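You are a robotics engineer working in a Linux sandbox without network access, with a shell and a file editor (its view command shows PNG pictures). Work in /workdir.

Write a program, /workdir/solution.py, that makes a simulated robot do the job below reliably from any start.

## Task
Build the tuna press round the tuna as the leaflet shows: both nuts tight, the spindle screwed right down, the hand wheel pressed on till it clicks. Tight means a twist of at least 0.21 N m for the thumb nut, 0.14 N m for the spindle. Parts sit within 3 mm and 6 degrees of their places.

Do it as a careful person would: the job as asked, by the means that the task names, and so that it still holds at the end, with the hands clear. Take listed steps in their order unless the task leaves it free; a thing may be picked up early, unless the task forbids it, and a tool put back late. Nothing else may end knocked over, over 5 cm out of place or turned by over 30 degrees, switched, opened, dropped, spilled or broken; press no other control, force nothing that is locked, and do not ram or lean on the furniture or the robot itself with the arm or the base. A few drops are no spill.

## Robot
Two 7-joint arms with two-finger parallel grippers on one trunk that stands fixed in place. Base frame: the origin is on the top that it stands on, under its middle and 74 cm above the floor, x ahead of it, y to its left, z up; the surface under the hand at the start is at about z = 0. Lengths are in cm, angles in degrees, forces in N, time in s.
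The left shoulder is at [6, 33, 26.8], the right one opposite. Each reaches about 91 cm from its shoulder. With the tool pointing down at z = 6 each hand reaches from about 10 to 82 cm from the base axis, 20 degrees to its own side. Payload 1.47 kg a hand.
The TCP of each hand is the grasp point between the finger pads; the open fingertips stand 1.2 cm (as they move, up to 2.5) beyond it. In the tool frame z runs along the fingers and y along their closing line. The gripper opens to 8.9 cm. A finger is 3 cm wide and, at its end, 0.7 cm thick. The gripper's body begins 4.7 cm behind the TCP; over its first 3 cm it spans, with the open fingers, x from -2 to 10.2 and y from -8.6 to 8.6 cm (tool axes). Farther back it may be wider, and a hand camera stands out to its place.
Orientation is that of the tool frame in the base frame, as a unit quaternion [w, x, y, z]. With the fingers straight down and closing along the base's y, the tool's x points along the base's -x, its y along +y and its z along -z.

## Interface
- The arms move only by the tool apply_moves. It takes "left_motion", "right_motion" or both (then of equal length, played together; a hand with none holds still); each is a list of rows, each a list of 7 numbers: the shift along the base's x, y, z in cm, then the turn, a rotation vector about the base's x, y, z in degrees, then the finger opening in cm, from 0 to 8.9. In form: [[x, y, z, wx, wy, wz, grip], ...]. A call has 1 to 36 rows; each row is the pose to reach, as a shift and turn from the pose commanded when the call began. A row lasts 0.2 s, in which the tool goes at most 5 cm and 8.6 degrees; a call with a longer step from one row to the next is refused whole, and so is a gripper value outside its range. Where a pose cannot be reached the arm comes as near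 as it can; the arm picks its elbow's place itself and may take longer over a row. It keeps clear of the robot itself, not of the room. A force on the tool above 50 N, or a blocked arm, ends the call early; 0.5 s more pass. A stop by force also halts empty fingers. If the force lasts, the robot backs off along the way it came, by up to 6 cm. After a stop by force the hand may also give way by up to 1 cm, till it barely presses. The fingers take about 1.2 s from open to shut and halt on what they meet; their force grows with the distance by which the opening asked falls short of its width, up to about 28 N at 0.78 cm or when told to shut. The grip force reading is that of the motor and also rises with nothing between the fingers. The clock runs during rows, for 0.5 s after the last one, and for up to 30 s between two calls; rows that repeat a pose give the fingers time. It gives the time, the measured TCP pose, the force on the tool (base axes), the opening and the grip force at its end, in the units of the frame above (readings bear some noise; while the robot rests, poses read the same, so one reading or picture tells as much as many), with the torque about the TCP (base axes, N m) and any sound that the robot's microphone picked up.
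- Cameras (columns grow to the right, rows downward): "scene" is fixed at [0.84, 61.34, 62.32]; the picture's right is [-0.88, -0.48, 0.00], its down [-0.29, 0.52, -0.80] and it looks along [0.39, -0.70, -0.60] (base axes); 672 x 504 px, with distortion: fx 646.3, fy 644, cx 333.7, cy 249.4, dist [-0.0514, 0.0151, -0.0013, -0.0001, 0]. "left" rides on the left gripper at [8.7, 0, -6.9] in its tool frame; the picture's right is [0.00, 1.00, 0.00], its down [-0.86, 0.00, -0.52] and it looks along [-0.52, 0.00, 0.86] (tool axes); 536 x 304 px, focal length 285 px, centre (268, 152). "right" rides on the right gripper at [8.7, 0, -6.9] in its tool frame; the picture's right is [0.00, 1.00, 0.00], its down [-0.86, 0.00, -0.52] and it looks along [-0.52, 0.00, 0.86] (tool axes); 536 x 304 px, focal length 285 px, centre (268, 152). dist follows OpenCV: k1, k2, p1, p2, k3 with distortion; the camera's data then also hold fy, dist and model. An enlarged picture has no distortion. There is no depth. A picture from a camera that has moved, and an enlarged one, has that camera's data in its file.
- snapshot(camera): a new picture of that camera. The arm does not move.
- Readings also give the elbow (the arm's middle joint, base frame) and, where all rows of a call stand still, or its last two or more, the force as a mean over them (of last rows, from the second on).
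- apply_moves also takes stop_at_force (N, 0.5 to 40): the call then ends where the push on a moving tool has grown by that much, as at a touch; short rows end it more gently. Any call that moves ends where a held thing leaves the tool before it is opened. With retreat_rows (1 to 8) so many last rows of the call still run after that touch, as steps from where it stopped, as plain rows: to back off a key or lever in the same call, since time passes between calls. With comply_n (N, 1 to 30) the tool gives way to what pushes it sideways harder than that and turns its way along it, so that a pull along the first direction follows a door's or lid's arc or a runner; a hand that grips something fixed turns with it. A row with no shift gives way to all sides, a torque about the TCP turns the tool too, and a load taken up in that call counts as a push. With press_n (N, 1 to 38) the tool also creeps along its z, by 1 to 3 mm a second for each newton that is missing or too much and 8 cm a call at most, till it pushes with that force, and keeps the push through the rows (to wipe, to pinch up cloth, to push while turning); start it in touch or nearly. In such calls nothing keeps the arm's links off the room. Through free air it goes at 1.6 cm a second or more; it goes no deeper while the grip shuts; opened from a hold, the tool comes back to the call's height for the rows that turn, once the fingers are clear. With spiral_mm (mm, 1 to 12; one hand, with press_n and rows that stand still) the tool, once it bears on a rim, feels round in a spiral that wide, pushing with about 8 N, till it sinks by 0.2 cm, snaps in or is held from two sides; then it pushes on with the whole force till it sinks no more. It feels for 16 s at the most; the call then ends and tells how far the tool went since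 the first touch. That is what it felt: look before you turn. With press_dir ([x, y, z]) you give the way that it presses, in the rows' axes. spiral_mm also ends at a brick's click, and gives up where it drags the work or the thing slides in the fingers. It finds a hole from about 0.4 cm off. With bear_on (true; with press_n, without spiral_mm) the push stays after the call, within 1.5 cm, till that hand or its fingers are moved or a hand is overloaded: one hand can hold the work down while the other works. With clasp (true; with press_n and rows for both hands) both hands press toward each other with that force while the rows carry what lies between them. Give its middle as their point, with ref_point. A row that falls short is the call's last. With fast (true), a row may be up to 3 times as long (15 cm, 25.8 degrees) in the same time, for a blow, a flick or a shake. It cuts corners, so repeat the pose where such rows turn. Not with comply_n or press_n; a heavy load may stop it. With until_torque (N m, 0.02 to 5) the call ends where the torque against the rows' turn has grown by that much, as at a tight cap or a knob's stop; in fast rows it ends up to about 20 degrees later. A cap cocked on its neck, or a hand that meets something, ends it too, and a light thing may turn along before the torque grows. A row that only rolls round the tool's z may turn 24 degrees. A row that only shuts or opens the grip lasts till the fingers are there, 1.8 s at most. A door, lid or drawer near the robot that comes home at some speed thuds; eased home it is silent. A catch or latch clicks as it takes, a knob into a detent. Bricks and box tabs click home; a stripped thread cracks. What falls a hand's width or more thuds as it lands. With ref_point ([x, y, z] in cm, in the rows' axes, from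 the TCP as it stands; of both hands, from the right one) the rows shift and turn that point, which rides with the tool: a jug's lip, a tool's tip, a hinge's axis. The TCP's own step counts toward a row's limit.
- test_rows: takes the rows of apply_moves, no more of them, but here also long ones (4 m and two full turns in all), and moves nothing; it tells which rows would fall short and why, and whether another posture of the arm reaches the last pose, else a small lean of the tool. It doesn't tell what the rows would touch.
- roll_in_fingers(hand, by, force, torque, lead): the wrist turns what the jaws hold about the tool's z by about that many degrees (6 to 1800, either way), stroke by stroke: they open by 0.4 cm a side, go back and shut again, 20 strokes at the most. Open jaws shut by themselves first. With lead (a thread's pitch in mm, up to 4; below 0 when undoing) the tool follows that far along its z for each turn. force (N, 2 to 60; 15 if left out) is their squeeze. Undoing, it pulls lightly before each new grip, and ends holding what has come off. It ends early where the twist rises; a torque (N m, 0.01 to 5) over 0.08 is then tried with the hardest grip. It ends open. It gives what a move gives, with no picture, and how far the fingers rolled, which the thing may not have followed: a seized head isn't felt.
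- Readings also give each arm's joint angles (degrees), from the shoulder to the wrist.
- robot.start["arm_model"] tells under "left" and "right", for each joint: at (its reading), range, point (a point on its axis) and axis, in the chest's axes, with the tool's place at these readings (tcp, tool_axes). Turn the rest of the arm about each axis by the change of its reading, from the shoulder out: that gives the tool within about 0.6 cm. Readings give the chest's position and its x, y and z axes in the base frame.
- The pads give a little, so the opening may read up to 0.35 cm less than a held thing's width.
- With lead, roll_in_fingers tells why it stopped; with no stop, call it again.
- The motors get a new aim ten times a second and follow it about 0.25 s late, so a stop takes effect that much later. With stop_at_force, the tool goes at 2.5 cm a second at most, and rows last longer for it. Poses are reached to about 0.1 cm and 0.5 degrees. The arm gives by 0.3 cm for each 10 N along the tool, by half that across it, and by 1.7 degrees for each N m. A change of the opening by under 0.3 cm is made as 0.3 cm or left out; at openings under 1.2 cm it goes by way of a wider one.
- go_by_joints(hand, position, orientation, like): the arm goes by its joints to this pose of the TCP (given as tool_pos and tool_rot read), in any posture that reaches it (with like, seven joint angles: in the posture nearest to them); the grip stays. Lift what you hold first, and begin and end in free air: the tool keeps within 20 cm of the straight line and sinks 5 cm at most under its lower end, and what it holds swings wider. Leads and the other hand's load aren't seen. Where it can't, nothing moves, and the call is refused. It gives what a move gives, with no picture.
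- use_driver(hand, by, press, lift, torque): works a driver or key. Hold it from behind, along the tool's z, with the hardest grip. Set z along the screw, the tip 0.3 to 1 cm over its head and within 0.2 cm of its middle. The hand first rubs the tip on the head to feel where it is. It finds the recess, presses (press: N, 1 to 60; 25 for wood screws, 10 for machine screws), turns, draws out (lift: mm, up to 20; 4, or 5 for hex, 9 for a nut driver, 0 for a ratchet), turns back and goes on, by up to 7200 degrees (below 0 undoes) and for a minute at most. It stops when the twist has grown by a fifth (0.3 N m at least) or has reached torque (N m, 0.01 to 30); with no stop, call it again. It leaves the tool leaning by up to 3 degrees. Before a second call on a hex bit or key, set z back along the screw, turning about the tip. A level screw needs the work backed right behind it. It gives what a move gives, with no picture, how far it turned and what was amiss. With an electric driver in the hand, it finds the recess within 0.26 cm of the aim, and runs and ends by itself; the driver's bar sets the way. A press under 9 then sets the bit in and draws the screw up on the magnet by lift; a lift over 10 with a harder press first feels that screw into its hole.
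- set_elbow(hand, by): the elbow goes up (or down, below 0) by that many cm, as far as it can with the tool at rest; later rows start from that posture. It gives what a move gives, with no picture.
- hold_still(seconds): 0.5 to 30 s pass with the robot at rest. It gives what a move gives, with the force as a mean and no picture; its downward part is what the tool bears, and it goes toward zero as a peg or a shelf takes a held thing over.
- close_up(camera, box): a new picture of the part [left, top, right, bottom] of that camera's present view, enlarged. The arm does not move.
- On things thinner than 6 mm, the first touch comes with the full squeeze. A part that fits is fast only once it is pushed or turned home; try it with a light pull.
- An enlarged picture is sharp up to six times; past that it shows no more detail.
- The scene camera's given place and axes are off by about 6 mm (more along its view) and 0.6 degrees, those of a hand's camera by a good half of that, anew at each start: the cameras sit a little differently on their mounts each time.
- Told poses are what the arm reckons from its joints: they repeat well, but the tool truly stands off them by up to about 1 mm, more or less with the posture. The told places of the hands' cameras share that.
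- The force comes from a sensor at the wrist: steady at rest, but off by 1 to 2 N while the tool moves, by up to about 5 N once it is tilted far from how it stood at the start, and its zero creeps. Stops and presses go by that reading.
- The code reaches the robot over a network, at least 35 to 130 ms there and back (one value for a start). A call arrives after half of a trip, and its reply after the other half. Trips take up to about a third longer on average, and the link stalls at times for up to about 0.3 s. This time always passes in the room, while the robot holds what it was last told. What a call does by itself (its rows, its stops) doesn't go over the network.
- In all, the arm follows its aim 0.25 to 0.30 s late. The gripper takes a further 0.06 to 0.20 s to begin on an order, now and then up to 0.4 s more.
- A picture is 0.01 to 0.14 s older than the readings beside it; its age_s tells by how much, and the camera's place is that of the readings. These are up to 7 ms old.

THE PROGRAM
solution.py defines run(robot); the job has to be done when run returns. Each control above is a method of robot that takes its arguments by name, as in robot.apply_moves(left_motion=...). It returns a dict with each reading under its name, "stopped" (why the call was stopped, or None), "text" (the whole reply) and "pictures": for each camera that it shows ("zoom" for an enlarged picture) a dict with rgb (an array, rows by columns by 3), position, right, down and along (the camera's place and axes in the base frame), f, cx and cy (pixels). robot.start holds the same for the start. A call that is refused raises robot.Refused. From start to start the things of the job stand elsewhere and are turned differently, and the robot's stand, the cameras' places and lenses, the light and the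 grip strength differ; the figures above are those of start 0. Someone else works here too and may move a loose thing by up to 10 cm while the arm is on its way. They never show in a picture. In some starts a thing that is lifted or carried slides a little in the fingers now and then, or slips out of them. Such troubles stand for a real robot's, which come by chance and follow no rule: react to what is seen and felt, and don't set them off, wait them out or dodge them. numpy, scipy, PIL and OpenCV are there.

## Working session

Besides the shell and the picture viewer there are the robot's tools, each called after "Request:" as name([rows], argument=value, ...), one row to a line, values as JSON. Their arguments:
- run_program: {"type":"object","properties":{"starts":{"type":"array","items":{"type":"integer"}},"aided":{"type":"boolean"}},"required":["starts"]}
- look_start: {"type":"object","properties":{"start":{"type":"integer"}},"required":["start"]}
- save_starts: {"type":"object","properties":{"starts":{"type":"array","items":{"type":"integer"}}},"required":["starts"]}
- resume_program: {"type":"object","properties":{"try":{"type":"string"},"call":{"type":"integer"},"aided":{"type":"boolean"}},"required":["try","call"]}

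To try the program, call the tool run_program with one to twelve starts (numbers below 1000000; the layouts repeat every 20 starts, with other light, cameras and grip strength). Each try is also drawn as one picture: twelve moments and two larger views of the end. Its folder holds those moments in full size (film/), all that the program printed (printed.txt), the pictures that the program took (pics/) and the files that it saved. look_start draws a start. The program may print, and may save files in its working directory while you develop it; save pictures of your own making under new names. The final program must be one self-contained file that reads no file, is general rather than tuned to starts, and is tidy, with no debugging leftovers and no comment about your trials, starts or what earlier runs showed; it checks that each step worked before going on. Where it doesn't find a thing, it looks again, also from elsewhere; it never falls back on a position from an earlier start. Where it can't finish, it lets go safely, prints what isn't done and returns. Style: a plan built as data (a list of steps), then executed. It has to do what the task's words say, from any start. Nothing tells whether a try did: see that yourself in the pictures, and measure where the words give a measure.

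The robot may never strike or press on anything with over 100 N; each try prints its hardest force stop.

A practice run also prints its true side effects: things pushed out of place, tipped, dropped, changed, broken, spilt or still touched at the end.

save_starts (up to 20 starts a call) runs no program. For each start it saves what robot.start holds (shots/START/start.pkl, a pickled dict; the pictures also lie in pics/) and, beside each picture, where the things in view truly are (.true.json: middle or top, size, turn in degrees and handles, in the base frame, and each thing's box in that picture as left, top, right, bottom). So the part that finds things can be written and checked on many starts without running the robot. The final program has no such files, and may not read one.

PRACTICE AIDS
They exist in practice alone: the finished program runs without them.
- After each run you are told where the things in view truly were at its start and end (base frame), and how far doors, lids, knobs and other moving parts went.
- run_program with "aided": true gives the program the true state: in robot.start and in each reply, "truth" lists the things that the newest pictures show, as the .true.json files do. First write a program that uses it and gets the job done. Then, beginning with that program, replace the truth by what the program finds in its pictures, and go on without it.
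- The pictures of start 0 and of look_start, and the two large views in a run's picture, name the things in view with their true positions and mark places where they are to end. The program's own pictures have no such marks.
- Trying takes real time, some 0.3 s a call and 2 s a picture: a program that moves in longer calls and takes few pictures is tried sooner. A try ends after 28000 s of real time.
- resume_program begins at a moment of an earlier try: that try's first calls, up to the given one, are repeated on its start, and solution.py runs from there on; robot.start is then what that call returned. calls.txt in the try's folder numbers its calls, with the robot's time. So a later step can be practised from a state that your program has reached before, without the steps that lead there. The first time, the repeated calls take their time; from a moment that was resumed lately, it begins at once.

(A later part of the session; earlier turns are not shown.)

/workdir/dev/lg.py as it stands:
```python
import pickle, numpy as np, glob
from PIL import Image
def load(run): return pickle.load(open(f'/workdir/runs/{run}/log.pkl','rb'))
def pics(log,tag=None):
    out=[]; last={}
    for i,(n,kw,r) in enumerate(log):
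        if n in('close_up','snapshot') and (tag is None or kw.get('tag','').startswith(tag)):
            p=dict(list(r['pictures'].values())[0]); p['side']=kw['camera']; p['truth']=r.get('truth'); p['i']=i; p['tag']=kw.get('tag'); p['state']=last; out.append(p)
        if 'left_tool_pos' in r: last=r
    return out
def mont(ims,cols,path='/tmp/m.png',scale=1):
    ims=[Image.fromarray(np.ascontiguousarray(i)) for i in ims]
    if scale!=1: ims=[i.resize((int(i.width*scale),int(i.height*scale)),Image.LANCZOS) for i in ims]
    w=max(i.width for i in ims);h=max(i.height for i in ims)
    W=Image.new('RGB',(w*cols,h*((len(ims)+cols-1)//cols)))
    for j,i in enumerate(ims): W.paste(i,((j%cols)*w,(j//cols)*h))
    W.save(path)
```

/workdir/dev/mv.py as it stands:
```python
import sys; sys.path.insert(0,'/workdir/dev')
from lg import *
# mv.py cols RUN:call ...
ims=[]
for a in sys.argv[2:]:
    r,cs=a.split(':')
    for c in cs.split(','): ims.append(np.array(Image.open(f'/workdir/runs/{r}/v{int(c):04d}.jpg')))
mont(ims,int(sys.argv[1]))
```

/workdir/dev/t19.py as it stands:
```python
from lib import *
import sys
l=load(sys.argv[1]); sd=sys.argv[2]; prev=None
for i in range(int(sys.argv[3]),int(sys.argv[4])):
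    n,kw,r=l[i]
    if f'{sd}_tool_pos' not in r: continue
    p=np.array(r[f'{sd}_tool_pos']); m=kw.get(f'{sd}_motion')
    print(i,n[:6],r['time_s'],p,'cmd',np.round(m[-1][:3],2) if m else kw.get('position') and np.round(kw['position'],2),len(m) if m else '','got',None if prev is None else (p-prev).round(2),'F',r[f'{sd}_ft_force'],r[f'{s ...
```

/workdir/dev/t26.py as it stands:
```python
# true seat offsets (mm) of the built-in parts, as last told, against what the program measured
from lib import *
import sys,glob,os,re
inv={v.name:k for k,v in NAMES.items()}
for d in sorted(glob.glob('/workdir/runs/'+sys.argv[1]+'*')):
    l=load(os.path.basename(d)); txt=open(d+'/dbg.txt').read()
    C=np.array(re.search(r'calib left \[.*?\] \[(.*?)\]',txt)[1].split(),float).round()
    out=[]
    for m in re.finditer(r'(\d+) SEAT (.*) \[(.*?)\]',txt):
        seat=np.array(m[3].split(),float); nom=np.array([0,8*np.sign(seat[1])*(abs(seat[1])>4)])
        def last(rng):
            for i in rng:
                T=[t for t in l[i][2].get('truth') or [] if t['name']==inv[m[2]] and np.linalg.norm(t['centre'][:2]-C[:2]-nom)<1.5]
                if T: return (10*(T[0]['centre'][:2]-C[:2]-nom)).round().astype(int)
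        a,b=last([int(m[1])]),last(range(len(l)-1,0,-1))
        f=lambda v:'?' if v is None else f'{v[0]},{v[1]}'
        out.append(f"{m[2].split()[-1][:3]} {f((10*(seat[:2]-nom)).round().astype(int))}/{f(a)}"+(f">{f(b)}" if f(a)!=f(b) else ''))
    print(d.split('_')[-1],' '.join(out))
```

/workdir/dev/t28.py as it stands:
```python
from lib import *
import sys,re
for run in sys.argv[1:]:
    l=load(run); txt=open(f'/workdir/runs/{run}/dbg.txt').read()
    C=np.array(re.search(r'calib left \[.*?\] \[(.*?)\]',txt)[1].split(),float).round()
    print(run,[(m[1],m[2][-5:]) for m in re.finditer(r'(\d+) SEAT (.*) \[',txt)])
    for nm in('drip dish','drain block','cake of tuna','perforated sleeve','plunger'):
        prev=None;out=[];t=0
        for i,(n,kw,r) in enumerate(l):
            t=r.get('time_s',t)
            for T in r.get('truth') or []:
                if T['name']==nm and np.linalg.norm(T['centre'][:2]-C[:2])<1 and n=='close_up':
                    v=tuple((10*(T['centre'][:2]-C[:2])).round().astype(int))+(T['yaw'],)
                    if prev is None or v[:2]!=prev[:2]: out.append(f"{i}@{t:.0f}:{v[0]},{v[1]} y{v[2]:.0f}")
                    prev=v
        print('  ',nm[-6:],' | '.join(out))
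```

```bash
cd /workdir/dev
grep -v -E "still there" ../runs/020_start23/dbg.txt | cut -c1-140 | awk '$1>118 && $1<200' | head -48; python t26.py 020_start2[34]; python t28.py 020_start23 020_start24 | cut -c1-250
```

```text
 121 look drain block 0.68 [26.39 -3.04 5.65] 0.00 -37.47
 121 SEAT drain block [0.14 -0.13 4.60]
 121 fetch tuna left tilt 0 width 5.00 yaw 112.48 to [0.08 -0.08 6.70]
 127 look tuna 0.61 [40.88 15.95 2.70] 0.00 89.98
 131 gripped 4.44 [0.70 -0.10 1.60] [0.02 -0.05 0.08]
 138   over [0.01 0.00 0.97] [0.06 0.15 0.05]
 139   lower [-0.01 0.00 0.00] [0.00 -0.10 1.00] stopped in row 19 (lef
 150 look tuna 0.39 [26.39 -2.81 8.20] 0.00 22.53
 150 SEAT tuna [0.13 0.09 6.70]
 150 fetch sleeve left tilt 0 width 6.10 yaw 24.07 to [0.08 -0.08 4.60]
 156 look sleeve 0.80 [47.01 29.68 4.09] 22.04 -0.22
 160 gripped 6.00 [1.00 0.20 0.40] [-0.00 0.00 0.01]
 167 in hand sleeve 0.36 0.38 [0.00 0.00 0.02]
 169   over [0.02 -0.04 6.15] [-0.17 -0.19 -0.05]
 170   lower [-0.01 -0.02 4.06] [-0.10 0.30 0.50] 
 171   lower [0.04 -0.01 1.95] [0.10 0.50 0.80] 
 172   lower [0.05 -0.02 1.95] [0.10 0.50 1.70] stopped in row 3 (left
 173   push [0.05 -0.02 1.95] [0.20 0.70 1.60] [-0.07 0.09 0.01]
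 175 in hand sleeve 0.43 0.48 [0.00 0.00 0.02]
 177   lower [0.05 -0.02 1.95] [0.10 0.70 2.00] stopped in row 4 (left
 178   push [0.05 -0.02 1.95] [-0.10 0.60 1.90] [-0.03 0.08 0.00]
 180   lower [0.04 0.09 1.92] [0.20 0.60 1.40] stopped in row 5 (left
 181   push [0.04 0.07 1.92] [-0.10 0.60 0.80] [-0.01 0.08 -0.01]
 182   lower [0.05 0.06 1.92] [0.00 0.40 1.50] stopped in row 3 (left
 183   push [0.05 0.06 1.92] [-0.10 0.40 1.50] [-0.02 0.07 0.00]
 185   lower [0.05 0.06 1.92] [-0.10 0.40 1.80] stopped in row 4 (left
 186   push [0.05 0.06 1.92] [-0.10 0.70 1.70] [-0.05 0.08 0.00]
 188   lower [-0.03 0.18 1.92] [0.10 0.40 1.70] stopped in row 4 (left
 189   push [-0.02 0.18 1.92] [0.10 0.60 1.50] [-0.08 0.07 0.00]
 191   lower [-0.02 0.17 1.92] [0.00 0.60 1.80] stopped in row 4 (left
 192   push [-0.02 0.17 1.92] [-0.20 0.70 1.60] [-0.08 0.03 0.00]
 194   lower [0.00 0.20 1.91] [0.00 0.70 1.90] stopped in row 5 (left
 195   push [0.00 0.20 1.91] [0.10 0.90 1.70] [-0.09 0.05 0.00]
 197   lower [0.03 0.25 1.91] [-0.20 0.60 2.10] stopped in row 5 (left
 198   push [0.03 0.24 1.91] [-0.10 1.00 1.70] [-0.12 0.03 0.01]
start23 dis 0,0/0,-1>1,0 blo 1,-1/1,-1>2,1 tun 1,1/3,0>4,1 sle 3,1/3,1>2,0 plu 3,-1/2,0>3,0 spa 0,0/0,0>1,-1 spa 0,0/0,0>1,-1 bri 0,1/0,0>1,0 nut 0,0/0,0 nut 1,0/0,0 spi 2,0/1,0 whe 0,0/1,0
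start24 dis 1,0/1,0>1,1 blo 1,0/1,0>1,2 tun 1,-1/1,1>1,3 sle 1,-2/1,2>1,1 plu 1,0/1,-1>1,0 spa 0,0/0,0>1,1 spa 0,0/0,0>0,1 bri 1,0/0,0 nut 1,0/0,1 nut 0,0/0,1 spi 1,1/0,0 whe 0,0/0,0
020_start23 [('94', ' dish'), ('121', 'block'), ('150', 'tuna'), ('1002', 'leeve'), ('1026', 'unger'), ('1049', 'pacer'), ('1072', 'pacer'), ('1094', 'ridge'), ('1143', 'b nut'), ('1193', 'b nut'), ('1258', 'indle'), ('1288', 'wheel')]
   p dish 87@131:0,-1 y29 | 175@270:1,-1 y29 | 313@439:0,-1 y29 | 476@668:1,-1 y29 | 798@1111:0,1 y29 | 1002@1398:1,1 y30 | 1193@2020:1,0 y30
    block 112@166:1,-1 y76 | 313@439:0,0 y75 | 476@668:1,-1 y75 | 495@696:0,-1 y75 | 636@881:1,-2 y75 | 798@1111:0,2 y75 | 1002@1398:2,1 y73
   f tuna 150@226:3,0 y-158 | 175@270:5,1 y-157 | 798@1111:0,3 y-160 | 818@1148:1,1 y-160 | 975@1360:2,1 y-162 | 1002@1398:4,1 y-162 | 1193@2020:4,0 y-162 | 1288@2260:4,1 y-162
   sleeve 167@249:6,2 y-167 | 332@468:5,2 y147 | 487@683:4,1 y101 | 495@696:5,1 y101 | 647@896:4,1 y56 | 809@1126:3,-1 y-169 | 818@1148:2,-1 y-169 | 966@1338:3,0 y146 | 1002@1398:3,1 y146 | 1026@1436:2,1 y146 | 1143@1783:3,1 y146 | 1193@2020:2,0 y146
   lunger 1018@1420:2,1 y-95 | 1026@1436:2,0 y-95 | 1143@1783:3,0 y-95
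020_start24 [('96', ' dish'), ('120', 'block'), ('150', 'tuna'), ('175', 'leeve'), ('200', 'unger'), ('223', 'pacer'), ('246', 'pacer'), ('268', 'ridge'), ('300', 'b nut'), ('328', 'b nut'), ('425', 'indle'), ('455', 'wheel')]
   p dish 87@141:1,1 y-61 | 96@155:1,0 y-61 | 290@501:1,1 y-61
    block 113@180:1,0 y-37 | 175@293:1,1 y-37 | 300@673:1,2 y-37
   f tuna 150@242:1,1 y117 | 175@293:1,2 y117 | 425@1125:1,3 y117
   sleeve 166@263:1,2 y-28 | 200@335:1,0 y-28 | 290@501:1,1 y-28
   lunger 192@318:1,-1 y-145 | 290@501:1,0 y-145
```

```bash
cd /workdir/dev; grep -v -E "still there" ../runs/020_start24/dbg.txt | cut -c1-120 | awk '$1>119 && $1<201'; python t19.py 020_start23 left 138 150 | cut -c1-130; python mv.py 3 020_start23:127,150,156,167 020_start24:150,175; python - <<'EOF'
from lg import *
l=load('020_start23')
for i in (127,150,156,167): print([t for t in l[i][2]['truth'] if 'cake' in t['name'] or 'sleeve' in t['name']])
EOF
```

```text
 120 look drain block 0.66 [26.16 2.13 5.65] 0.00 142.58
 120 SEAT drain block [0.14 0.02 4.60]
 120 fetch tuna left tilt 0 width 5.00 yaw 112.60 to [0.08 0.01 6.70]
 127 look tuna 0.64 [39.88 19.02 2.70] 0.00 90.10
 131 gripped 4.45 [0.50 0.10 2.50] [0.03 -0.01 0.07]
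 138   over [-0.00 -0.02 1.08] [0.00 0.00 0.19]
 139   lower [0.01 -0.02 -0.04] [-0.20 0.30 0.90] stopped in row 21 (lef
 150 look tuna 0.46 [26.07 2.03 8.20] 0.00 22.78
 150 SEAT tuna [0.08 -0.09 6.70]
 150 fetch sleeve left tilt 0 width 6.10 yaw 112.60 to [0.08 0.01 4.60]
 155 look sleeve 0.74 [42.88 35.43 4.38] 0.00 90.10
 159 gripped 6.08 [0.50 0.30 1.20] [-0.03 -0.04 0.07]
 166 in hand sleeve 0.53 0.55 [0.00 0.00 -0.02]
 168   over [-0.01 0.05 6.13] [0.04 -0.11 0.08]
 169   lower [-0.01 0.02 3.98] [0.00 0.00 0.20] 
 170   lower [-0.02 0.04 1.94] [0.10 0.10 0.30] 
 171   lower [-0.03 -0.02 0.00] [-0.10 0.10 1.40] stopped in row 35 (lef
 175 look sleeve 0.57 [26.07 1.97 7.77] 0.00 22.68
 175 SEAT sleeve [0.07 -0.15 4.60]
 175 fetch plunger right tilt 0 width 1.80 yaw 22.60 to [0.07 -0.10 9.70]
 181 look plunger 0.74 [27.79 -21.91 2.90] 0.00 90.10
 185 gripped 1.81 [-0.30 0.00 0.10] [0.04 0.02 -0.01]
 192 in hand plunger 0.63 0.57 [0.00 0.00 -0.18]
 194   over [0.00 0.01 2.21] [0.04 0.11 -0.11]
 195   lower [0.00 0.04 0.16] [0.40 -0.10 0.90] 
 196   lower [0.02 0.02 0.07] [0.10 -0.60 1.20] stopped in row 6 (righ
 200 look plunger 0.64 [26.12 2.09 11.40] 0.00 -157.53
 200 SEAT plunger [0.10 -0.03 9.70]
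 200 fetch spacer right tilt 0 width 2.00 yaw 112.60 to [0.03 7.99 4.20]
138 apply_ 205.4 [26.31 -3.02 10.61] cmd [ 0.01  0.03 -0.5 ] 5 got None F [0.3, 0.2, -0.6] 4.44 
139 apply_ 209.9 [26.29 -3.02  9.64] cmd [ 0.    0.   -1.12] 19 got [-0.02  0.   -0.97] F [0.1, 0.0, 0.3] 4.44 stopped in row 19 (
140 apply_ 211.1 [26.29 -3.02  9.63] cmd [0. 0. 0.] 1 got [ 0.    0.   -0.01] F [0.0, -0.2, -0.1] 6.0 
141 apply_ 212.3 [26.29 -3.02  9.63] cmd [0. 0. 0.] 1 got [0. 0. 0.] F [-0.1, -0.5, -0.1] 6.6 
142 apply_ 213.4 [26.28 -2.99 14.49] cmd [0.   0.   4.81] 2 got [-0.01  0.03  4.86] F [0.2, -0.2, 0.1] 6.6 
143 go_by_ 215.9 [26.29 -3.   14.43] cmd [26.34 -2.98 14.45]  got [ 0.01 -0.01 -0.06] F [0.2, 0.3, 0.1] 6.6 
144 apply_ 216.7 [26.4  -3.02 13.04] cmd [ 0.    0.   -1.49] 1 got [ 0.11 -0.02 -1.39] F [-0.1, 0.1, 0.1] 6.6 
145 apply_ 220.7 [26.36 -3.01  9.6 ] cmd [ 0.   0.  -3.4] 17 got [-0.04  0.01 -3.44] F [0.1, -0.1, -0.2] 6.6 
146 apply_ 221.9 [26.36 -3.01  9.61] cmd [0. 0. 0.] 1 got [0.   0.   0.01] F [-0.1, -0.2, 0.4] 4.76 
147 apply_ 223.1 [26.36 -3.01  9.61] cmd [0. 0. 0.] 1 got [0. 0. 0.] F [0.0, -0.3, -0.1] 5.97 
148 apply_ 224.9 [26.33 -3.02 14.8 ] cmd [0.   0.   5.18] 6 got [-0.03 -0.01  5.19] F [0.5, 0.5, -0.4] 5.97 
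149 hold_s 226.0 [26.32 -3.01 14.75] cmd None  got [-0.01  0.01 -0.05] F [0.1, 0.2, -0.3] 5.97 
[{'name': 'cake of tuna', 'centre': [41.0, 16.0, 2.7], 'size': [5.0, 5.0, 3.0], 'yaw': -90.0, 'tilt': 0, 'foot_top_z': [1.2, 4.2]}, {'name': 'perforated sleeve', 'centre': [47.4, 29.6, 4.1], 'size': [6.1, 6.1, 6.4], 'yaw': 171.0, 'tilt': 22, 'foot_top_z': [-0.2, 8.3]}]
[{'name': 'cake of tuna', 'centre': [26.3, -3.0, 8.2], 'size': [5.0, 5.0, 3.0], 'yaw': -158.0, 'tilt': 0, 'foot_top_z': [6.7, 9.7]}, {'name': 'perforated sleeve', 'centre': [47.4, 29.6, 4.1], 'size': [6.1, 6.1, 6.4], 'yaw': 171.0, 'tilt': 22, 'foot_top_z': [-0.2, 8.3]}]
[{'name': 'cake of tuna', 'centre': [26.3, -3.0, 8.2], 'size': [5.0, 5.0, 3.0], 'yaw': -158.0, 'tilt': 0, 'foot_top_z': [6.7, 9.7]}, {'name': 'perforated sleeve', 'centre': [47.4, 29.6, 4.1], 'size': [6.1, 6.1, 6.4], 'yaw': 171.0, 'tilt': 22, 'foot_top_z': [-0.2, 8.3]}]
[{'name': 'cake of tuna', 'centre': [26.3, -3.0, 8.2], 'size': [5.0, 5.0, 3.0], 'yaw': -158.0, 'tilt': 0, 'foot_top_z': [6.7, 9.7]}, {'name': 'perforated sleeve', 'centre': [26.6, -2.8, 15.6], 'size': [6.1, 6.1, 6.4], 'yaw': -167.0, 'tilt': 0, 'foot_top_z': [12.4, 18.8]}]
```

View /tmp/m.png

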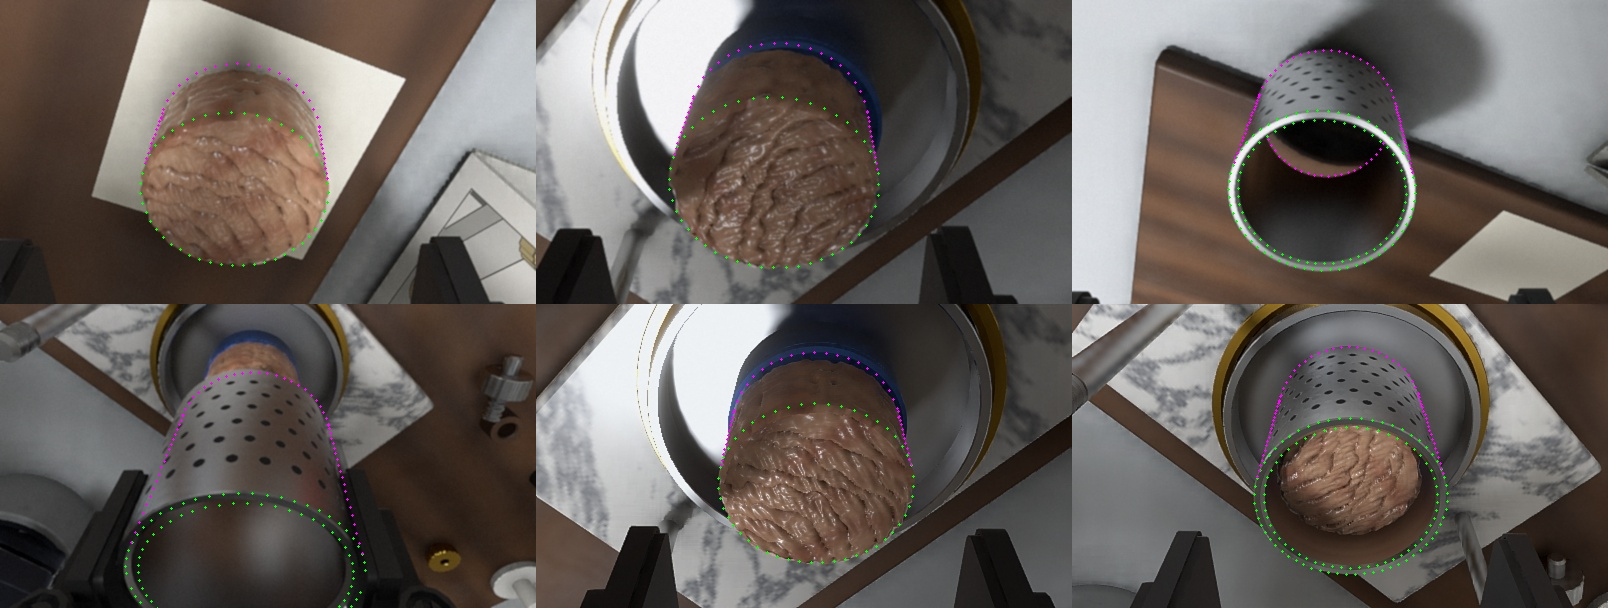

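```bash
cd /workdir; ls; ls dev src runs | head -150; wc -l src/*.py
```

```text
__pycache__
dev
pics
runs
shots
solution.py
src
start0
dev:
base.py
bear.pkl
build.sh
cache.py
e1.py
e10.py
e2.py
e3.py
e4.py
e5.py
e6.py
e7.py
e8.py
e9.py
g_job_old.txt
lg.py
lib.py
logger.py
lying.pkl
mont.py
mounts.pkl
mv.py
prof.py
sub.py
survey.pkl
t1.py
t10.py
t11.py
t12.py
t13.py
t14.py
t15.py
t16.py
t17.py
t18.py
t19.py
t2.py
t20.py
t21.py
t22.py
t23.py
t24.py
t25.py
t26.py
t27.py
t28.py
t29.py
t3.py
t30.py
t4.py
t5.py
t6.py
t6p.py
t7.py
t8.py
t9.py
v0.py

runs:
002_start19
003_start14
004_start1
005_start1
006_start5
007_start5
008_start5
009_start5
010_start5
011_start5
012_start0
012_start1
012_start2
012_start3
012_start4
012_start5
012_start6
012_start7
012_start8
012_start9
013_start10
013_start11
013_start12
013_start13
013_start14
013_start15
013_start16
013_start17
013_start18
013_start19
014_start14
015_start0
015_start1
015_start5
015_start8
016_start0
016_start1
017_start0
017_start1
017_start14
017_start2
017_start5
017_start8
018_start0
018_start14
018_start2
018_start3
018_start4
018_start6
018_start7
018_start9
019_start10
019_start11
019_start12
019_start13
019_start15
019_start16
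019_start17
019_start18
019_start19
019_start34
020_start21
020_start22
020_start23
020_start24
020_start25
020_start26
020_start27
020_start28
020_start29
020_start32
020_start35
020_start39

src:
a_geom.py
b_parts.py
c_vision.py
d_arm.py
e_bench.py
f_grips.py
g_job.py
  218 src/a_geom.py
   71 src/b_parts.py
  233 src/c_vision.py
  191 src/d_arm.py
  154 src/e_bench.py
  165 src/f_grips.py
  521 src/g_job.py
 1553 total
```

```bash
cd /workdir; cat src/a_geom.py src/b_parts.py src/c_vision.py
```

```text
"""Builds the tuna press round the tuna, in the order of the leaflet.

Lengths are in cm, angles in degrees, forces in N. Parts are found in the pictures of the hand
cameras by matching the outlines of simple solid models; the same models keep the hands clear.
"""
from dataclasses import dataclass, field, replace
from functools import cached_property, lru_cache
from itertools import product

import cv2
import numpy as np
from scipy.optimize import least_squares
from scipy.spatial.transform import Rotation

UP = np.array([0.0, 0.0, 1.0])


class Trouble(Exception):
    """A step did not work out as it should."""


class Hopeless(Trouble):
    """Trying again would not help."""


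# ---------------------------------------------------------------------------- geometry

def unit(v):
    v = np.asarray(v, float)
    return v / np.maximum(np.linalg.norm(v, axis=-1, keepdims=True), 1e-9)


def heading(yaw):
    return np.array([np.cos(np.radians(yaw)), np.sin(np.radians(yaw)), 0.0])


def bearing(v):
    return np.degrees(np.arctan2(v[1], v[0]))


def wrap(angle):
    return (angle + 180.0) % 360.0 - 180.0


def turn(rotvec):
    return Rotation.from_rotvec(np.asarray(rotvec, float), degrees=True).as_matrix()


def rotvec(matrix):
    return Rotation.from_matrix(matrix).as_rotvec(degrees=True)


def angle_between(a, b):
    return np.degrees(np.arccos(np.clip(unit(a) @ unit(b), -1.0, 1.0)))


def swing(a, b):
    """The smallest rotation that takes direction a to direction b."""
    return turn(unit(np.cross(a, b)) * angle_between(a, b))


def pointing_down(yaw, tilt=0.0):
    """Tool axes with the camera's side toward yaw; a positive tilt lifts that side."""
    x = heading(yaw)
    return np.column_stack([x, np.cross(-UP, x), -UP]) @ turn([0.0, tilt, 0.0])


@dataclass(frozen=True)
class Pose:
    pos: np.ndarray
    rot: np.ndarray = field(default_factory=lambda: np.eye(3))

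    def to_world(self, points):
        return np.asarray(points, float) @ self.rot.T + self.pos

    def to_local(self, points):
        return (np.asarray(points, float) - self.pos) @ self.rot

    def __matmul__(self, other):
        return Pose(self.to_world(other.pos), self.rot @ other.rot)

    def inverse(self):
        return Pose(-self.pos @ self.rot, self.rot.T)

    def shifted(self, by):
        return Pose(self.pos + by, self.rot)

    @property
    def axis(self):
        return self.rot[:, 2]

    @property
    def yaw(self):
        return bearing(self.rot[:, 0])

    @property
    def lean(self):
        return angle_between(self.axis, UP)


def at(x, y, z, yaw=0.0):
    return Pose(np.array([x, y, z], float), turn(yaw * UP))


@dataclass(frozen=True)
class Tube:
    """A cylinder along z. It may have a bore, chamfers at its top and a wavy outside."""
    outer: float
    z0: float
    z1: float
    inner: float = 0.0
    bevel: float = 0.0
    flare: float = 0.0
    x: float = 0.0
    y: float = 0.0
    lobes: int = 0
    wave: float = 0.0
    weight: float = 1.0

    def distance(self, p):
        r, z = np.hypot(p[..., 0] - self.x, p[..., 1] - self.y), p[..., 2]
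        across = r - self.outer + 2 * self.wave + np.maximum(z - self.z1 + self.bevel, 0) * (self.bevel > 0) * (z < self.z1)
        if self.inner:
            across = np.maximum(across, self.inner - r + np.clip(z - self.z1 + self.flare, 0, self.flare))
        along = np.maximum(self.z0 - z, z - self.z1)
        outside = np.hypot(np.maximum(across, 0), np.maximum(along, 0))
        return outside + np.minimum(np.maximum(across, along), 0)

    def rim(self, radius, z, wave=0.0):
        a = np.linspace(0, 2 * np.pi, int(np.clip(20 * radius, 16, 72)), endpoint=False)
        out = np.column_stack([np.cos(a), np.sin(a), 0 * a])
        r = radius - wave + wave * np.cos(self.lobes * a)
        slope = -wave * self.lobes * np.sin(self.lobes * a)
        tangent = unit(r[:, None] * np.column_stack([-out[:, 1], out[:, 0], 0 * a]) + slope[:, None] * out)
        return r[:, None] * out + [self.x, self.y, z], tangent

    def edges(self, eye):
        """Points, tangents and weight of each edge that may show from eye."""
        rims = {(self.outer, self.z0, self.wave), (self.outer, self.z1 - self.bevel, self.wave),
                (self.outer - self.bevel, self.z1, self.wave)}
        if self.inner:
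            rims |= {(self.inner, self.z0, 0), (self.inner, self.z1 - self.flare, 0), (self.inner + self.flare, self.z1, 0)}
        middle = (self.z0 + self.z1) / 2
        for radius, z, wave in sorted(rims):
            near = (z > self.z0) == (eye[2] > middle)
            yield *self.rim(radius, z, wave), self.weight * (1.0 if near else 0.3)
        toward = eye[:2] - [self.x, self.y]
        if np.hypot(*toward) > 1.5 * self.outer and not self.lobes:
            z = spread(self.z0, self.z1, max(0.25, (self.z1 - self.z0) / 20))
            for side in (-1, 1):
                a = bearing(toward) + side * np.degrees(np.arccos(self.outer / np.hypot(*toward)))
                foot = self.outer * heading(a) + [self.x, self.y, 0]
                yield foot + z[:, None] * UP, np.tile(UP, (len(z), 1)), self.weight * 0.5

    def skin(self, step):
        """Points on the surface, about step apart."""
        rings = [(r, z) for z in (self.z0, self.z1) for r in spread(self.inner, self.outer - self.wave, step)]
        rings += [(self.outer - self.wave, z) for z in spread(self.z0, self.z1, step)]
        angles = [np.linspace(0, 2 * np.pi, int(6 + 6 * r / step), endpoint=False) for r, _ in rings]
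        return np.vstack([np.column_stack([self.x + r * np.cos(a), self.y + r * np.sin(a), z + 0 * a])
                          for (r, z), a in zip(rings, angles)])


@dataclass(frozen=True)
class Polished(Tube):
    """A shiny cylinder. It shows by its stripes: flutes and reflections along it, or a thread round it."""
    threaded: bool = False

    def stripes(self, eye):
        angles = np.radians(bearing(eye) + spread(-50, 50, 17 / self.outer))
        z, a = np.stack(np.meshgrid(spread(self.z0 + 0.15, self.z1 - 0.15, 0.3), angles)).reshape(2, -1)
        out = np.column_stack([np.cos(a), np.sin(a), 0 * a])
        yield self.outer * out + z[:, None] * UP, np.cross(UP, out) if self.threaded else UP + 0 * out, 0.7 + 0.7 * self.threaded


@dataclass(frozen=True)
class Box:
    low: tuple
    high: tuple
    weight: float = 1.0

    def distance(self, p):
        x, y, z = (np.maximum(self.low[k] - p[..., k], p[..., k] - self.high[k]) for k in range(3))
        outside = np.sqrt(np.maximum(x, 0) ** 2 + np.maximum(y, 0) ** 2 + np.maximum(z, 0) ** 2)
        return outside + np.minimum(np.maximum(np.maximum(x, y), z), 0)

    def edges(self, eye):
        (x0, y0, z0), (x1, y1, z1) = self.low, self.high
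        for z in (z0, z1):
            near = (2 * z - z0 - z1) * (2 * eye[2] - z0 - z1) > 0
            corners = np.array([[x0, y0, z], [x1, y0, z], [x1, y1, z], [x0, y1, z]])
            for a, b in zip(corners, np.roll(corners, 1, axis=0)):
                s = spread(0, 1, 0.6 / np.linalg.norm(b - a))[:, None]
                yield a + s * (b - a), unit(b - a) + 0 * s, self.weight * (1.0 if near else 0.3)

    def skin(self, step):
        faces = []
        for k in range(3):
            ticks = [spread(a, b, step) for a, b in zip(self.low, self.high)]
            ticks[k] = [self.low[k], self.high[k]]
            faces.append(np.stack(np.meshgrid(*ticks), -1).reshape(-1, 3))
        return np.vstack(faces)


def spread(a, b, step):
    """The middles of equal pieces of a..b that are about step long."""
    n = max(1, round((b - a) / step))
    return a + (b - a) * (np.arange(n) + 0.5) / n


def distance(solids, points):
    return np.min([solid.distance(points) for solid in solids], axis=0)


def in_sight(solids, points, eye, reach):
    """Which of the points the solids do not hide from eye, within reach of them."""
    rays = points[:, None] + np.arange(0.1, reach, 0.2)[:, None] * unit(eye - points)[:, None]
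    return distance(solids, rays).min(1) > -0.015


# ---------------------------------------------------------------------------- the parts

@dataclass(frozen=True)
class Part:
    """A kind of part. Its frame has its origin under its foot and z along its axis."""
    name: str
    solids: tuple
    paint: str
    width: float = 0.0      # between the fingers
    tips: float = 0.0       # height of the fingertips when it is taken from above
    waist: float = 0.0      # height at which it is taken from the side
    squeeze: float = 1.2    # by how much the opening asked falls short of the width
    clear: float = 0.3      # the least score that counts as seeing it
    repeat: float = 0.0     # the turn after which it looks the same again; 0 if it is round

    @cached_property
    def height(self):
        return max(s.z1 if isinstance(s, Tube) else s.high[2] for s in self.solids)

    @cached_property
    def radius(self):
        return max(s.outer if isinstance(s, Tube) else s.high[1] for s in self.solids)

    @cached_property
    def middle(self):
        return self.height / 2 * UP

    @cached_property
    def skin(self):
        return np.vstack([s.skin(np.clip(self.radius / 3, 0.3, 1.2)) for s in self.solids])

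    @cached_property
    def span(self):
        return np.linalg.norm(np.ptp(self.skin, axis=0))


DISH = Part("drip dish", (Tube(5.15, 0.3, 1.78, inner=4.9), Tube(4.9, 0, 0.4, weight=0.2), Tube(0.78, 0.4, 2.0, bevel=0.1)),
            "metal", width=1.6, tips=0.7)
BLOCK = Part("drain block", (Tube(2.63, 0, 2.1, bevel=0.15),), "blue", width=5.3, tips=0.7, waist=1.05)
TUNA = Part("tuna", (Tube(2.45, 0, 3.0),), "flesh", width=5.0, tips=0.6, waist=1.5, squeeze=0.7, clear=0.2)
SLEEVE = Part("sleeve", (Tube(3.05, 0, 6.35, inner=2.75),), "metal", width=6.1, tips=3.4, waist=3.8)
PLUNGER = Part("plunger", (Tube(2.63, 0, 0.75), Tube(0.9, 0.75, 3.4)), "white", width=1.8, tips=1.8, waist=2.3)
SPACER = Part("spacer", (Tube(1.0, 0, 9.3, inner=0.47, flare=0.18),), "black", width=2.0, tips=6.5, waist=6.5)
BUSHES = tuple(Tube(0.85, 1.2, 1.22, inner=0.45, x=x, weight=2) for x in (-8, 8))
BRIDGE = Part("bridge", (Box((-9.5, -1.6, 0), (9.5, 1.6, 1.2)), Tube(1.3, 1.2, 1.8, inner=0.63, flare=0.17), *BUSHES),
              "metal", width=3.2, tips=0.2, repeat=180)
BOSS = Part("boss under a thumb nut", (Tube(0.9, 0, 0.5, inner=0.6),), "any", clear=0.34)
NUT = Part("thumb nut", (Tube(1.46, 0.5, 1.5, inner=0.45), *BOSS.solids), "brass", width=3.0, tips=0.5, waist=1.0)
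SPINDLE = Part("spindle", (Polished(0.6, 0, 2.1, threaded=True), Polished(1.47, 2.1, 3.65), Polished(0.5, 3.65, 4.8, bevel=0.12)),
               "metal", width=3.0, tips=2.4, waist=2.9, clear=0.25)
WHEEL = Part("hand wheel", (Tube(2.85, 0, 1.3, lobes=8, wave=0.21), Tube(1.8, 1.3, 1.7, bevel=0.3, weight=0.4)),
             "red", width=5.7, tips=0.3, waist=0.9, repeat=45)

# The fixed things, in the frame of the press: its origin is on the table under the middle of the
# ring, x points away from the robot and the rods stand on y.
BOARD_TOP, PLINTH_TOP, ROD_TOP, ROD_OFFSET = 1.2, 4.2, 15.8, 8.0
TABLE = Box((-100, -100, -5), (100, 100, 0))
BOARD = Box((-10, -40, 0), (20, 40, BOARD_TOP))
PLINTH = Box((-6.49, -10.47, BOARD_TOP), (6.49, 10.47, PLINTH_TOP - 0.14), weight=0.5)
RING = Part("brass ring", (Tube(5.88, 0, 0.55, inner=5.32, flare=0.2),), "brass")
RODS = tuple(Tube(0.39, PLINTH_TOP, ROD_TOP, bevel=0.09, y=y, weight=0.5) for y in (-ROD_OFFSET, ROD_OFFSET))
PRESS = Part("press", (replace(RING.solids[0], z0=PLINTH_TOP, z1=PLINTH_TOP + RING.height), PLINTH, *RODS), "metal")
CUP = Tube(1.2, BOARD_TOP, 2.8, inner=0.7, x=9, y=-17)
PINS = tuple(Tube(0.35, BOARD_TOP, 2.4, x=9, y=y) for y in (-25, -31))
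BRIDGE_REST_TOP = 2.4
BRIDGE_RESTS = tuple(Box((14, y - 0.6, BOARD_TOP), (19, y + 0.6, BRIDGE_REST_TOP)) for y in (-30, -21))
WALLS = (Box((-100, -70, 0), (100, -60, 150)), Box((42, -100, 0), (50, 100, 150)))
LEAFLET = Part("leaflet", (Box((0, -21, -0.4), (29.7, 21, 0)),), "any")
LEAFLET_STAND = Pose(np.array([22.4, 0.0, 0.3]), turn([0, -63, 0]))


# ---------------------------------------------------------------------------- seeing

def ramp(value, low, high):
    return np.clip((value - low) / (high - low), 0.0, 1.0)


def sample(image, uv):
    flat = uv.reshape(-1, 2).astype(np.float32)
    padded = np.resize(flat, (len(flat) // 1000 + 1, 1000, 2))
    values = cv2.remap(image, padded, None, cv2.INTER_LINEAR, borderMode=cv2.BORDER_CONSTANT)
    return values.reshape(-1, *image.shape[2:])[:len(flat)].reshape(uv.shape[:-1] + image.shape[2:])


def grid(middle, reach, step):
    """Points on the table in a square round the middle."""
    ticks = np.arange(-reach, reach + step / 2, step)
    return np.stack(np.meshgrid(middle[0] + ticks, middle[1] + ticks, [0.0]), -1).reshape(-1, 3)


# How well a pixel fits each paint, from 0 to 1, given the logarithms of its red, green and blue.
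PAINTS = {
    "blue": lambda r, g, b: ramp(b - r, 0.3, 0.5),
    "red": lambda r, g, b: ramp(r - g - 1.5 * np.maximum(g - b, 0), 0.25, 0.45),
    "brass": lambda r, g, b: np.maximum(ramp(g - b, 0.45, 0.75), ramp(g, 5.2, 5.4) * (0.4 + 0.6 * ramp(g - b, 0.1, 0.3))),
    "flesh": lambda r, g, b: ramp(r - b, 0.2, 0.35) * ramp(g - b, 0.6, 0.45) * ramp(r - g, 0.6, 0.45) * ramp(r, 4.2, 4.8),
    "white": lambda r, g, b: ramp(abs(r - b), 0.32, 0.16) * ramp(g, 4.5, 4.9),
    "black": lambda r, g, b: ramp(abs(r - b), 0.35, 0.15) * ramp(g, 5.25, 4.85),
    "metal": lambda r, g, b: 0.5 + 0.5 * ramp(abs(r - b), 0.32, 0.16),
    "light": lambda r, g, b: (g + b) / 2,
    "any": lambda r, g, b: np.ones_like(r),
}


class View:
    """A picture with its camera. mount corrects the told camera pose, tint the colour cast."""

    def __init__(self, picture, mount, tint):
        self.image = np.asarray(picture["rgb"], np.float32) / np.float32(tint)
        self.size = np.array(self.image.shape[1::-1])
        self.f = picture["f"]
        self.centre = np.array([picture["cx"], picture["cy"]]) - 0.5
        self.told = Pose(np.array(picture["position"], float),
                         np.array([picture["right"], picture["down"], picture["along"]], float).T)
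        self.smooth = cv2.GaussianBlur(self.image, (0, 0), 0.8)
        self.screens = []       # solids, with their pose, that may stand in front of what is sought
        self.by_colour = 1.0    # how much the paint counts beside the edges
        self.blank([])
        self.correct(mount)

    def correct(self, mount):
        self.camera = self.told @ Pose(mount[:3], turn(mount[3:]))

    def blank(self, known):
        """Leaves the known solids, each set with its pose, out of the search for other things."""
        self.unknown = np.ones(self.image.shape[:2], np.float32)
        for solids, where in known:
            for solid in solids:
                corners = np.int32(self.project(where.to_world(solid.skin(0.6))))
                cv2.fillConvexPoly(self.unknown, cv2.convexHull(corners), 0)
        self.unknown = cv2.erode(self.unknown, np.ones((5, 5)))
        self.fields = {}

    def project(self, points):
        q = self.camera.to_local(points)
        return self.centre + self.f * q[..., :2] / np.maximum(q[..., 2:], 1.0)

    def shows(self, uv, border=3):
        inside = (uv > border) & (uv < self.size - 1 - border)
        return inside[..., 0] & inside[..., 1]

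    def scale(self, point):
        """Pixels to the centimetre at that point."""
        return self.f / max(self.camera.to_local(point)[2], 1.0)

    def normals(self, points, tangents):
        along = unit(self.project(points + 0.01 * tangents) - self.project(points))
        return np.stack([along[..., 1], -along[..., 0]], -1)

    def grain(self, blur):
        """The direction of the edges, as a doubled angle, with a length of up to one."""
        blur = round(2 * max(blur, 1.0)) / 2
        if blur not in self.fields:
            image = np.log(cv2.GaussianBlur(self.image, (0, 0), 0.7 * blur) + 25)
            gx, gy = (cv2.Sobel(image, -1, *d) * blur / 8 for d in ((1, 0), (0, 1)))
            tensor = np.dstack([(gx * gx - gy * gy).mean(2), (2 * gx * gy).mean(2), (gx * gx + gy * gy).mean(2)])
            tensor = cv2.GaussianBlur(tensor, (0, 0), 0.5 * blur)
            strength = np.sqrt(tensor[..., 2:])
            self.fields[blur] = tensor[..., :2] / (strength + 1e-4) / (strength + 0.035) * self.unknown[..., None]
        return self.fields[blur]

    def paint(self, name):
        if name not in self.fields:
            self.fields[name] = np.float32(PAINTS[name](*np.log(self.smooth + 6).transpose(2, 0, 1)) * self.unknown)
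        return self.fields[name]

    def sees(self, part, pose, points):
        """Which of the part's points neither the part itself nor one of the screens hides."""
        seen = in_sight(part.solids, points, pose.to_local(self.camera.pos), min(part.span, 14))
        points = pose.to_world(points)
        for solids, where in self.screens:
            seen &= in_sight(solids, where.to_local(points), where.to_local(self.camera.pos), 14)
        return seen

    def outline(self, part, pose, striped=False):
        """The part's edges that show: points, tangents and weights, in the part's frame."""
        eye = pose.to_local(self.camera.pos)
        edges = [edge for solid in part.solids for edge in solid.edges(eye)]
        edges += [stripe for solid in part.solids if striped for stripe in solid.stripes(eye)]
        points, tangents = (np.vstack([edge[k] for edge in edges]) for k in (0, 1))
        weights = np.concatenate([np.full(len(edge[0]), edge[2]) for edge in edges])
        seen = self.sees(part, pose, points)
        return points[seen], tangents[seen], weights[seen]

    def read_off(self, image, points, shifts):
        """The image's values at the points under each of the shifts, and which are in the frame."""
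        q = np.float32(self.camera.to_local(points)).T[:, None] + np.float32(shifts @ self.camera.rot).T[:, :, None]
        zoom = np.float32(self.f) / np.maximum(q[2], 1)
        u, v = (q[k] * zoom + np.float32(self.centre[k]) for k in (0, 1))
        width, height = self.size.tolist()
        return cv2.remap(image, u, v, cv2.INTER_LINEAR), (u > 1) & (v > 1) & (u < width - 2) & (v < height - 2)

    def likeness(self, part, pose, shifts, blur):
        """For each shift of the pose: how like the part the picture is, and the share that it shows."""
        polished = isinstance(part.solids[0], Polished) and max(pose.lean, angle_between(pose.axis, self.camera.pos - pose.pos)) > 50
        if polished and blur > 0.12:
            return self.glint(part, pose, shifts)
        points, tangents, weights = self.outline(part, pose, polished)
        if not len(points):
            return np.zeros((2, len(shifts)))
        points = pose.to_world(points)
        nx, ny = self.normals(points, tangents @ pose.rot.T).T
        doubled = np.float32(np.column_stack([nx * nx - ny * ny, 2 * nx * ny]) * weights[:, None])
        grain, shown = self.read_off(self.grain(blur * self.scale(points.mean(0))), points, shifts)
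        share = shown @ np.float32(weights)
        score = np.maximum(grain.reshape(len(shifts), -1) @ doubled.ravel(), 0) / (share + 1e-6)
        skin = part.skin[distance(part.solids, part.skin + 0.1 * pose.rot[2]) > 0.03]
        skin = skin[::len(skin) // 60 + 1]
        skin = skin[self.sees(part, pose, skin)]
        if len(skin) and self.by_colour:
            fitting, shown = self.read_off(self.paint(part.paint), pose.to_world(skin), shifts)
            score *= 1 - self.by_colour * (1 - (fitting.sum(1) + 0.7) / (shown.sum(1) + 1))
        if polished:
            score += 0.5 * self.glint(part, pose, shifts)[0]
        return np.array([score, share / weights.sum()])

    def glint(self, part, pose, shifts):
        """A likeness that needs no sharp edges: a polished part on its side shines where it faces the camera."""
        eye = unit(pose.to_local(self.camera.pos) - part.middle)
        facing = unit(eye * [1, 1, 0])
        z, w = np.stack(np.meshgrid(spread(-0.7, part.height + 0.7, 0.25), spread(-1.6, 1.6, 0.25))).reshape(2, -1)
        radius = np.max([s.outer * (s.z0 <= z) * (z < s.z1) for s in part.solids], axis=0)
        bulge = np.sqrt(np.maximum(radius ** 2 - w ** 2, 0))
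        points = z[:, None] * UP + w[:, None] * np.cross(UP, facing) + bulge[:, None] * facing
        shine = (bulge / (radius + 1e-6)) ** 6
        light, shown = self.read_off(self.paint("light"), pose.to_world(points), shifts)
        light = np.clip(light - np.median(light, axis=1, keepdims=True), 0, 0.7)
        score = light @ np.float32(unit(shine - shine.mean())) / np.sqrt(len(z) * (light.var(1) + 0.004))
        return np.array([np.maximum(score, 0) ** 2 * min(1.25 * (1 - eye[2] ** 2), 1) ** 2, shown.all(1)])

    def promise(self, part, places):
        """A quick guess whether the part could lie at each of the places: edges and paint are near."""
        size = int(part.radius * self.scale(self.camera.pos * [1, 1, 0]) / 2) * 4 + 1
        edgy = cv2.dilate(np.linalg.norm(self.grain(1.5), axis=2), np.ones((size + 4, size + 4)))
        painted = cv2.dilate(cv2.blur(self.paint(part.paint), (size // 2, size // 2)), np.ones((size, size)))
        uv = self.project(places)
        return (sample(edgy, uv) > 0.4) & (sample(painted, uv) > 0.4)

    def scan(self, part, rot, places, step):
        """The likeness for the part, turned by rot, with its middle at each of many places."""
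        result = np.zeros((2, len(places)))
        near = np.flatnonzero(self.shows(self.project(places), -10))
        tiles = np.floor(places[near, :2] / (60 * step)) @ [1, 1000]
        for tile in np.unique(tiles):
            chosen = near[tiles == tile]
            middle = places[chosen].mean(0)
            result[:, chosen] = self.likeness(part, Pose(middle - rot @ part.middle, rot), places[chosen] - middle, 0.6 * step)
        return result

    def trace(self, points, tangents, reach):
        """Looks across each edge point for the picture's own edge: its place, normal and strength."""
        uv, n = self.project(points), self.normals(points, tangents)
        s = np.arange(-reach - 1.0, reach + 1.01, 0.5)
        across = uv[:, None] + s[:, None] * n[:, None]
        along = (n @ [[0, 1], [-1, 0]])[:, None]
        profile = np.mean([sample(self.smooth, across + k * along) for k in (-1.5, 0, 1.5)], axis=0)
        slope = np.linalg.norm(profile[:, 2:] - profile[:, :-2], axis=2)
        before, here, after = slope[:, :-2], slope[:, 1:-1], slope[:, 2:]
        peaks = here * (here >= before) * (here > after)
        i, k = np.arange(len(uv)), np.argmax(peaks * np.exp(-(s[2:-2] / reach) ** 2), axis=1)
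        a, b, c = before[i, k], here[i, k], after[i, k]
        offset = s[2:-2][k] + 0.25 * (a - c) / np.minimum(a - 2 * b + c, -1e-3) * (peaks[i, k] > 0)
        return uv + offset[:, None] * n, n, ramp(peaks[i, k], 2.0, 12.0) * self.shows(uv, reach + 3)


def pooled(results):
    """One score from the likeness and the share shown in each of several views."""
    scores, shares = np.moveaxis(np.array(results), 1, 0)
    return np.sum(scores * shares, axis=0) / np.maximum(shares.sum(0), 0.8)


def best_match(views, part, poses, shifts, blur):
    """The best score among the poses with each of the shifts, and the pose that has it."""
    scores = np.array([pooled([view.likeness(part, pose, shifts, blur) for view in views]) for pose in poses])
    i, k = np.unravel_index(np.argmax(scores), scores.shape)
    return scores[i, k], poses[i].shifted(shifts[k])


def score_at(views, part, pose):
    return best_match(views, part, [pose], np.zeros((1, 3)), 0.08)[0]


def fit(views, part, pose_of, count, reaches=(0.25, 0.15, 0.1), prior=0.05):
    """Finds the count parameters of pose_of that lay the part's edges on those in the views."""
    x = np.zeros(count)
    for reach in reaches:
        pose, found = pose_of(x), []
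        for view in views:
            points, tangents, weights = view.outline(part, pose)
            scale = view.scale(pose.to_world(part.middle))
            uv, n, strength = view.trace(pose.to_world(points), tangents @ pose.rot.T, max(2.0, reach * scale))
            found.append((view, points, uv, n / scale / (0.4 * reach), weights * strength))

        def misfit(x):
            pose, terms = pose_of(x), [prior * x]
            for view, points, uv, n, weights in found:
                errors = np.sum((view.project(pose.to_world(points)) - uv) * n, axis=1)
                terms.append(np.sign(errors) * np.sqrt(weights * np.log1p(errors ** 2)))
            return np.concatenate(terms)

        x = least_squares(misfit, x, max_nfev=20, xtol=1e-4).x
    return x
```

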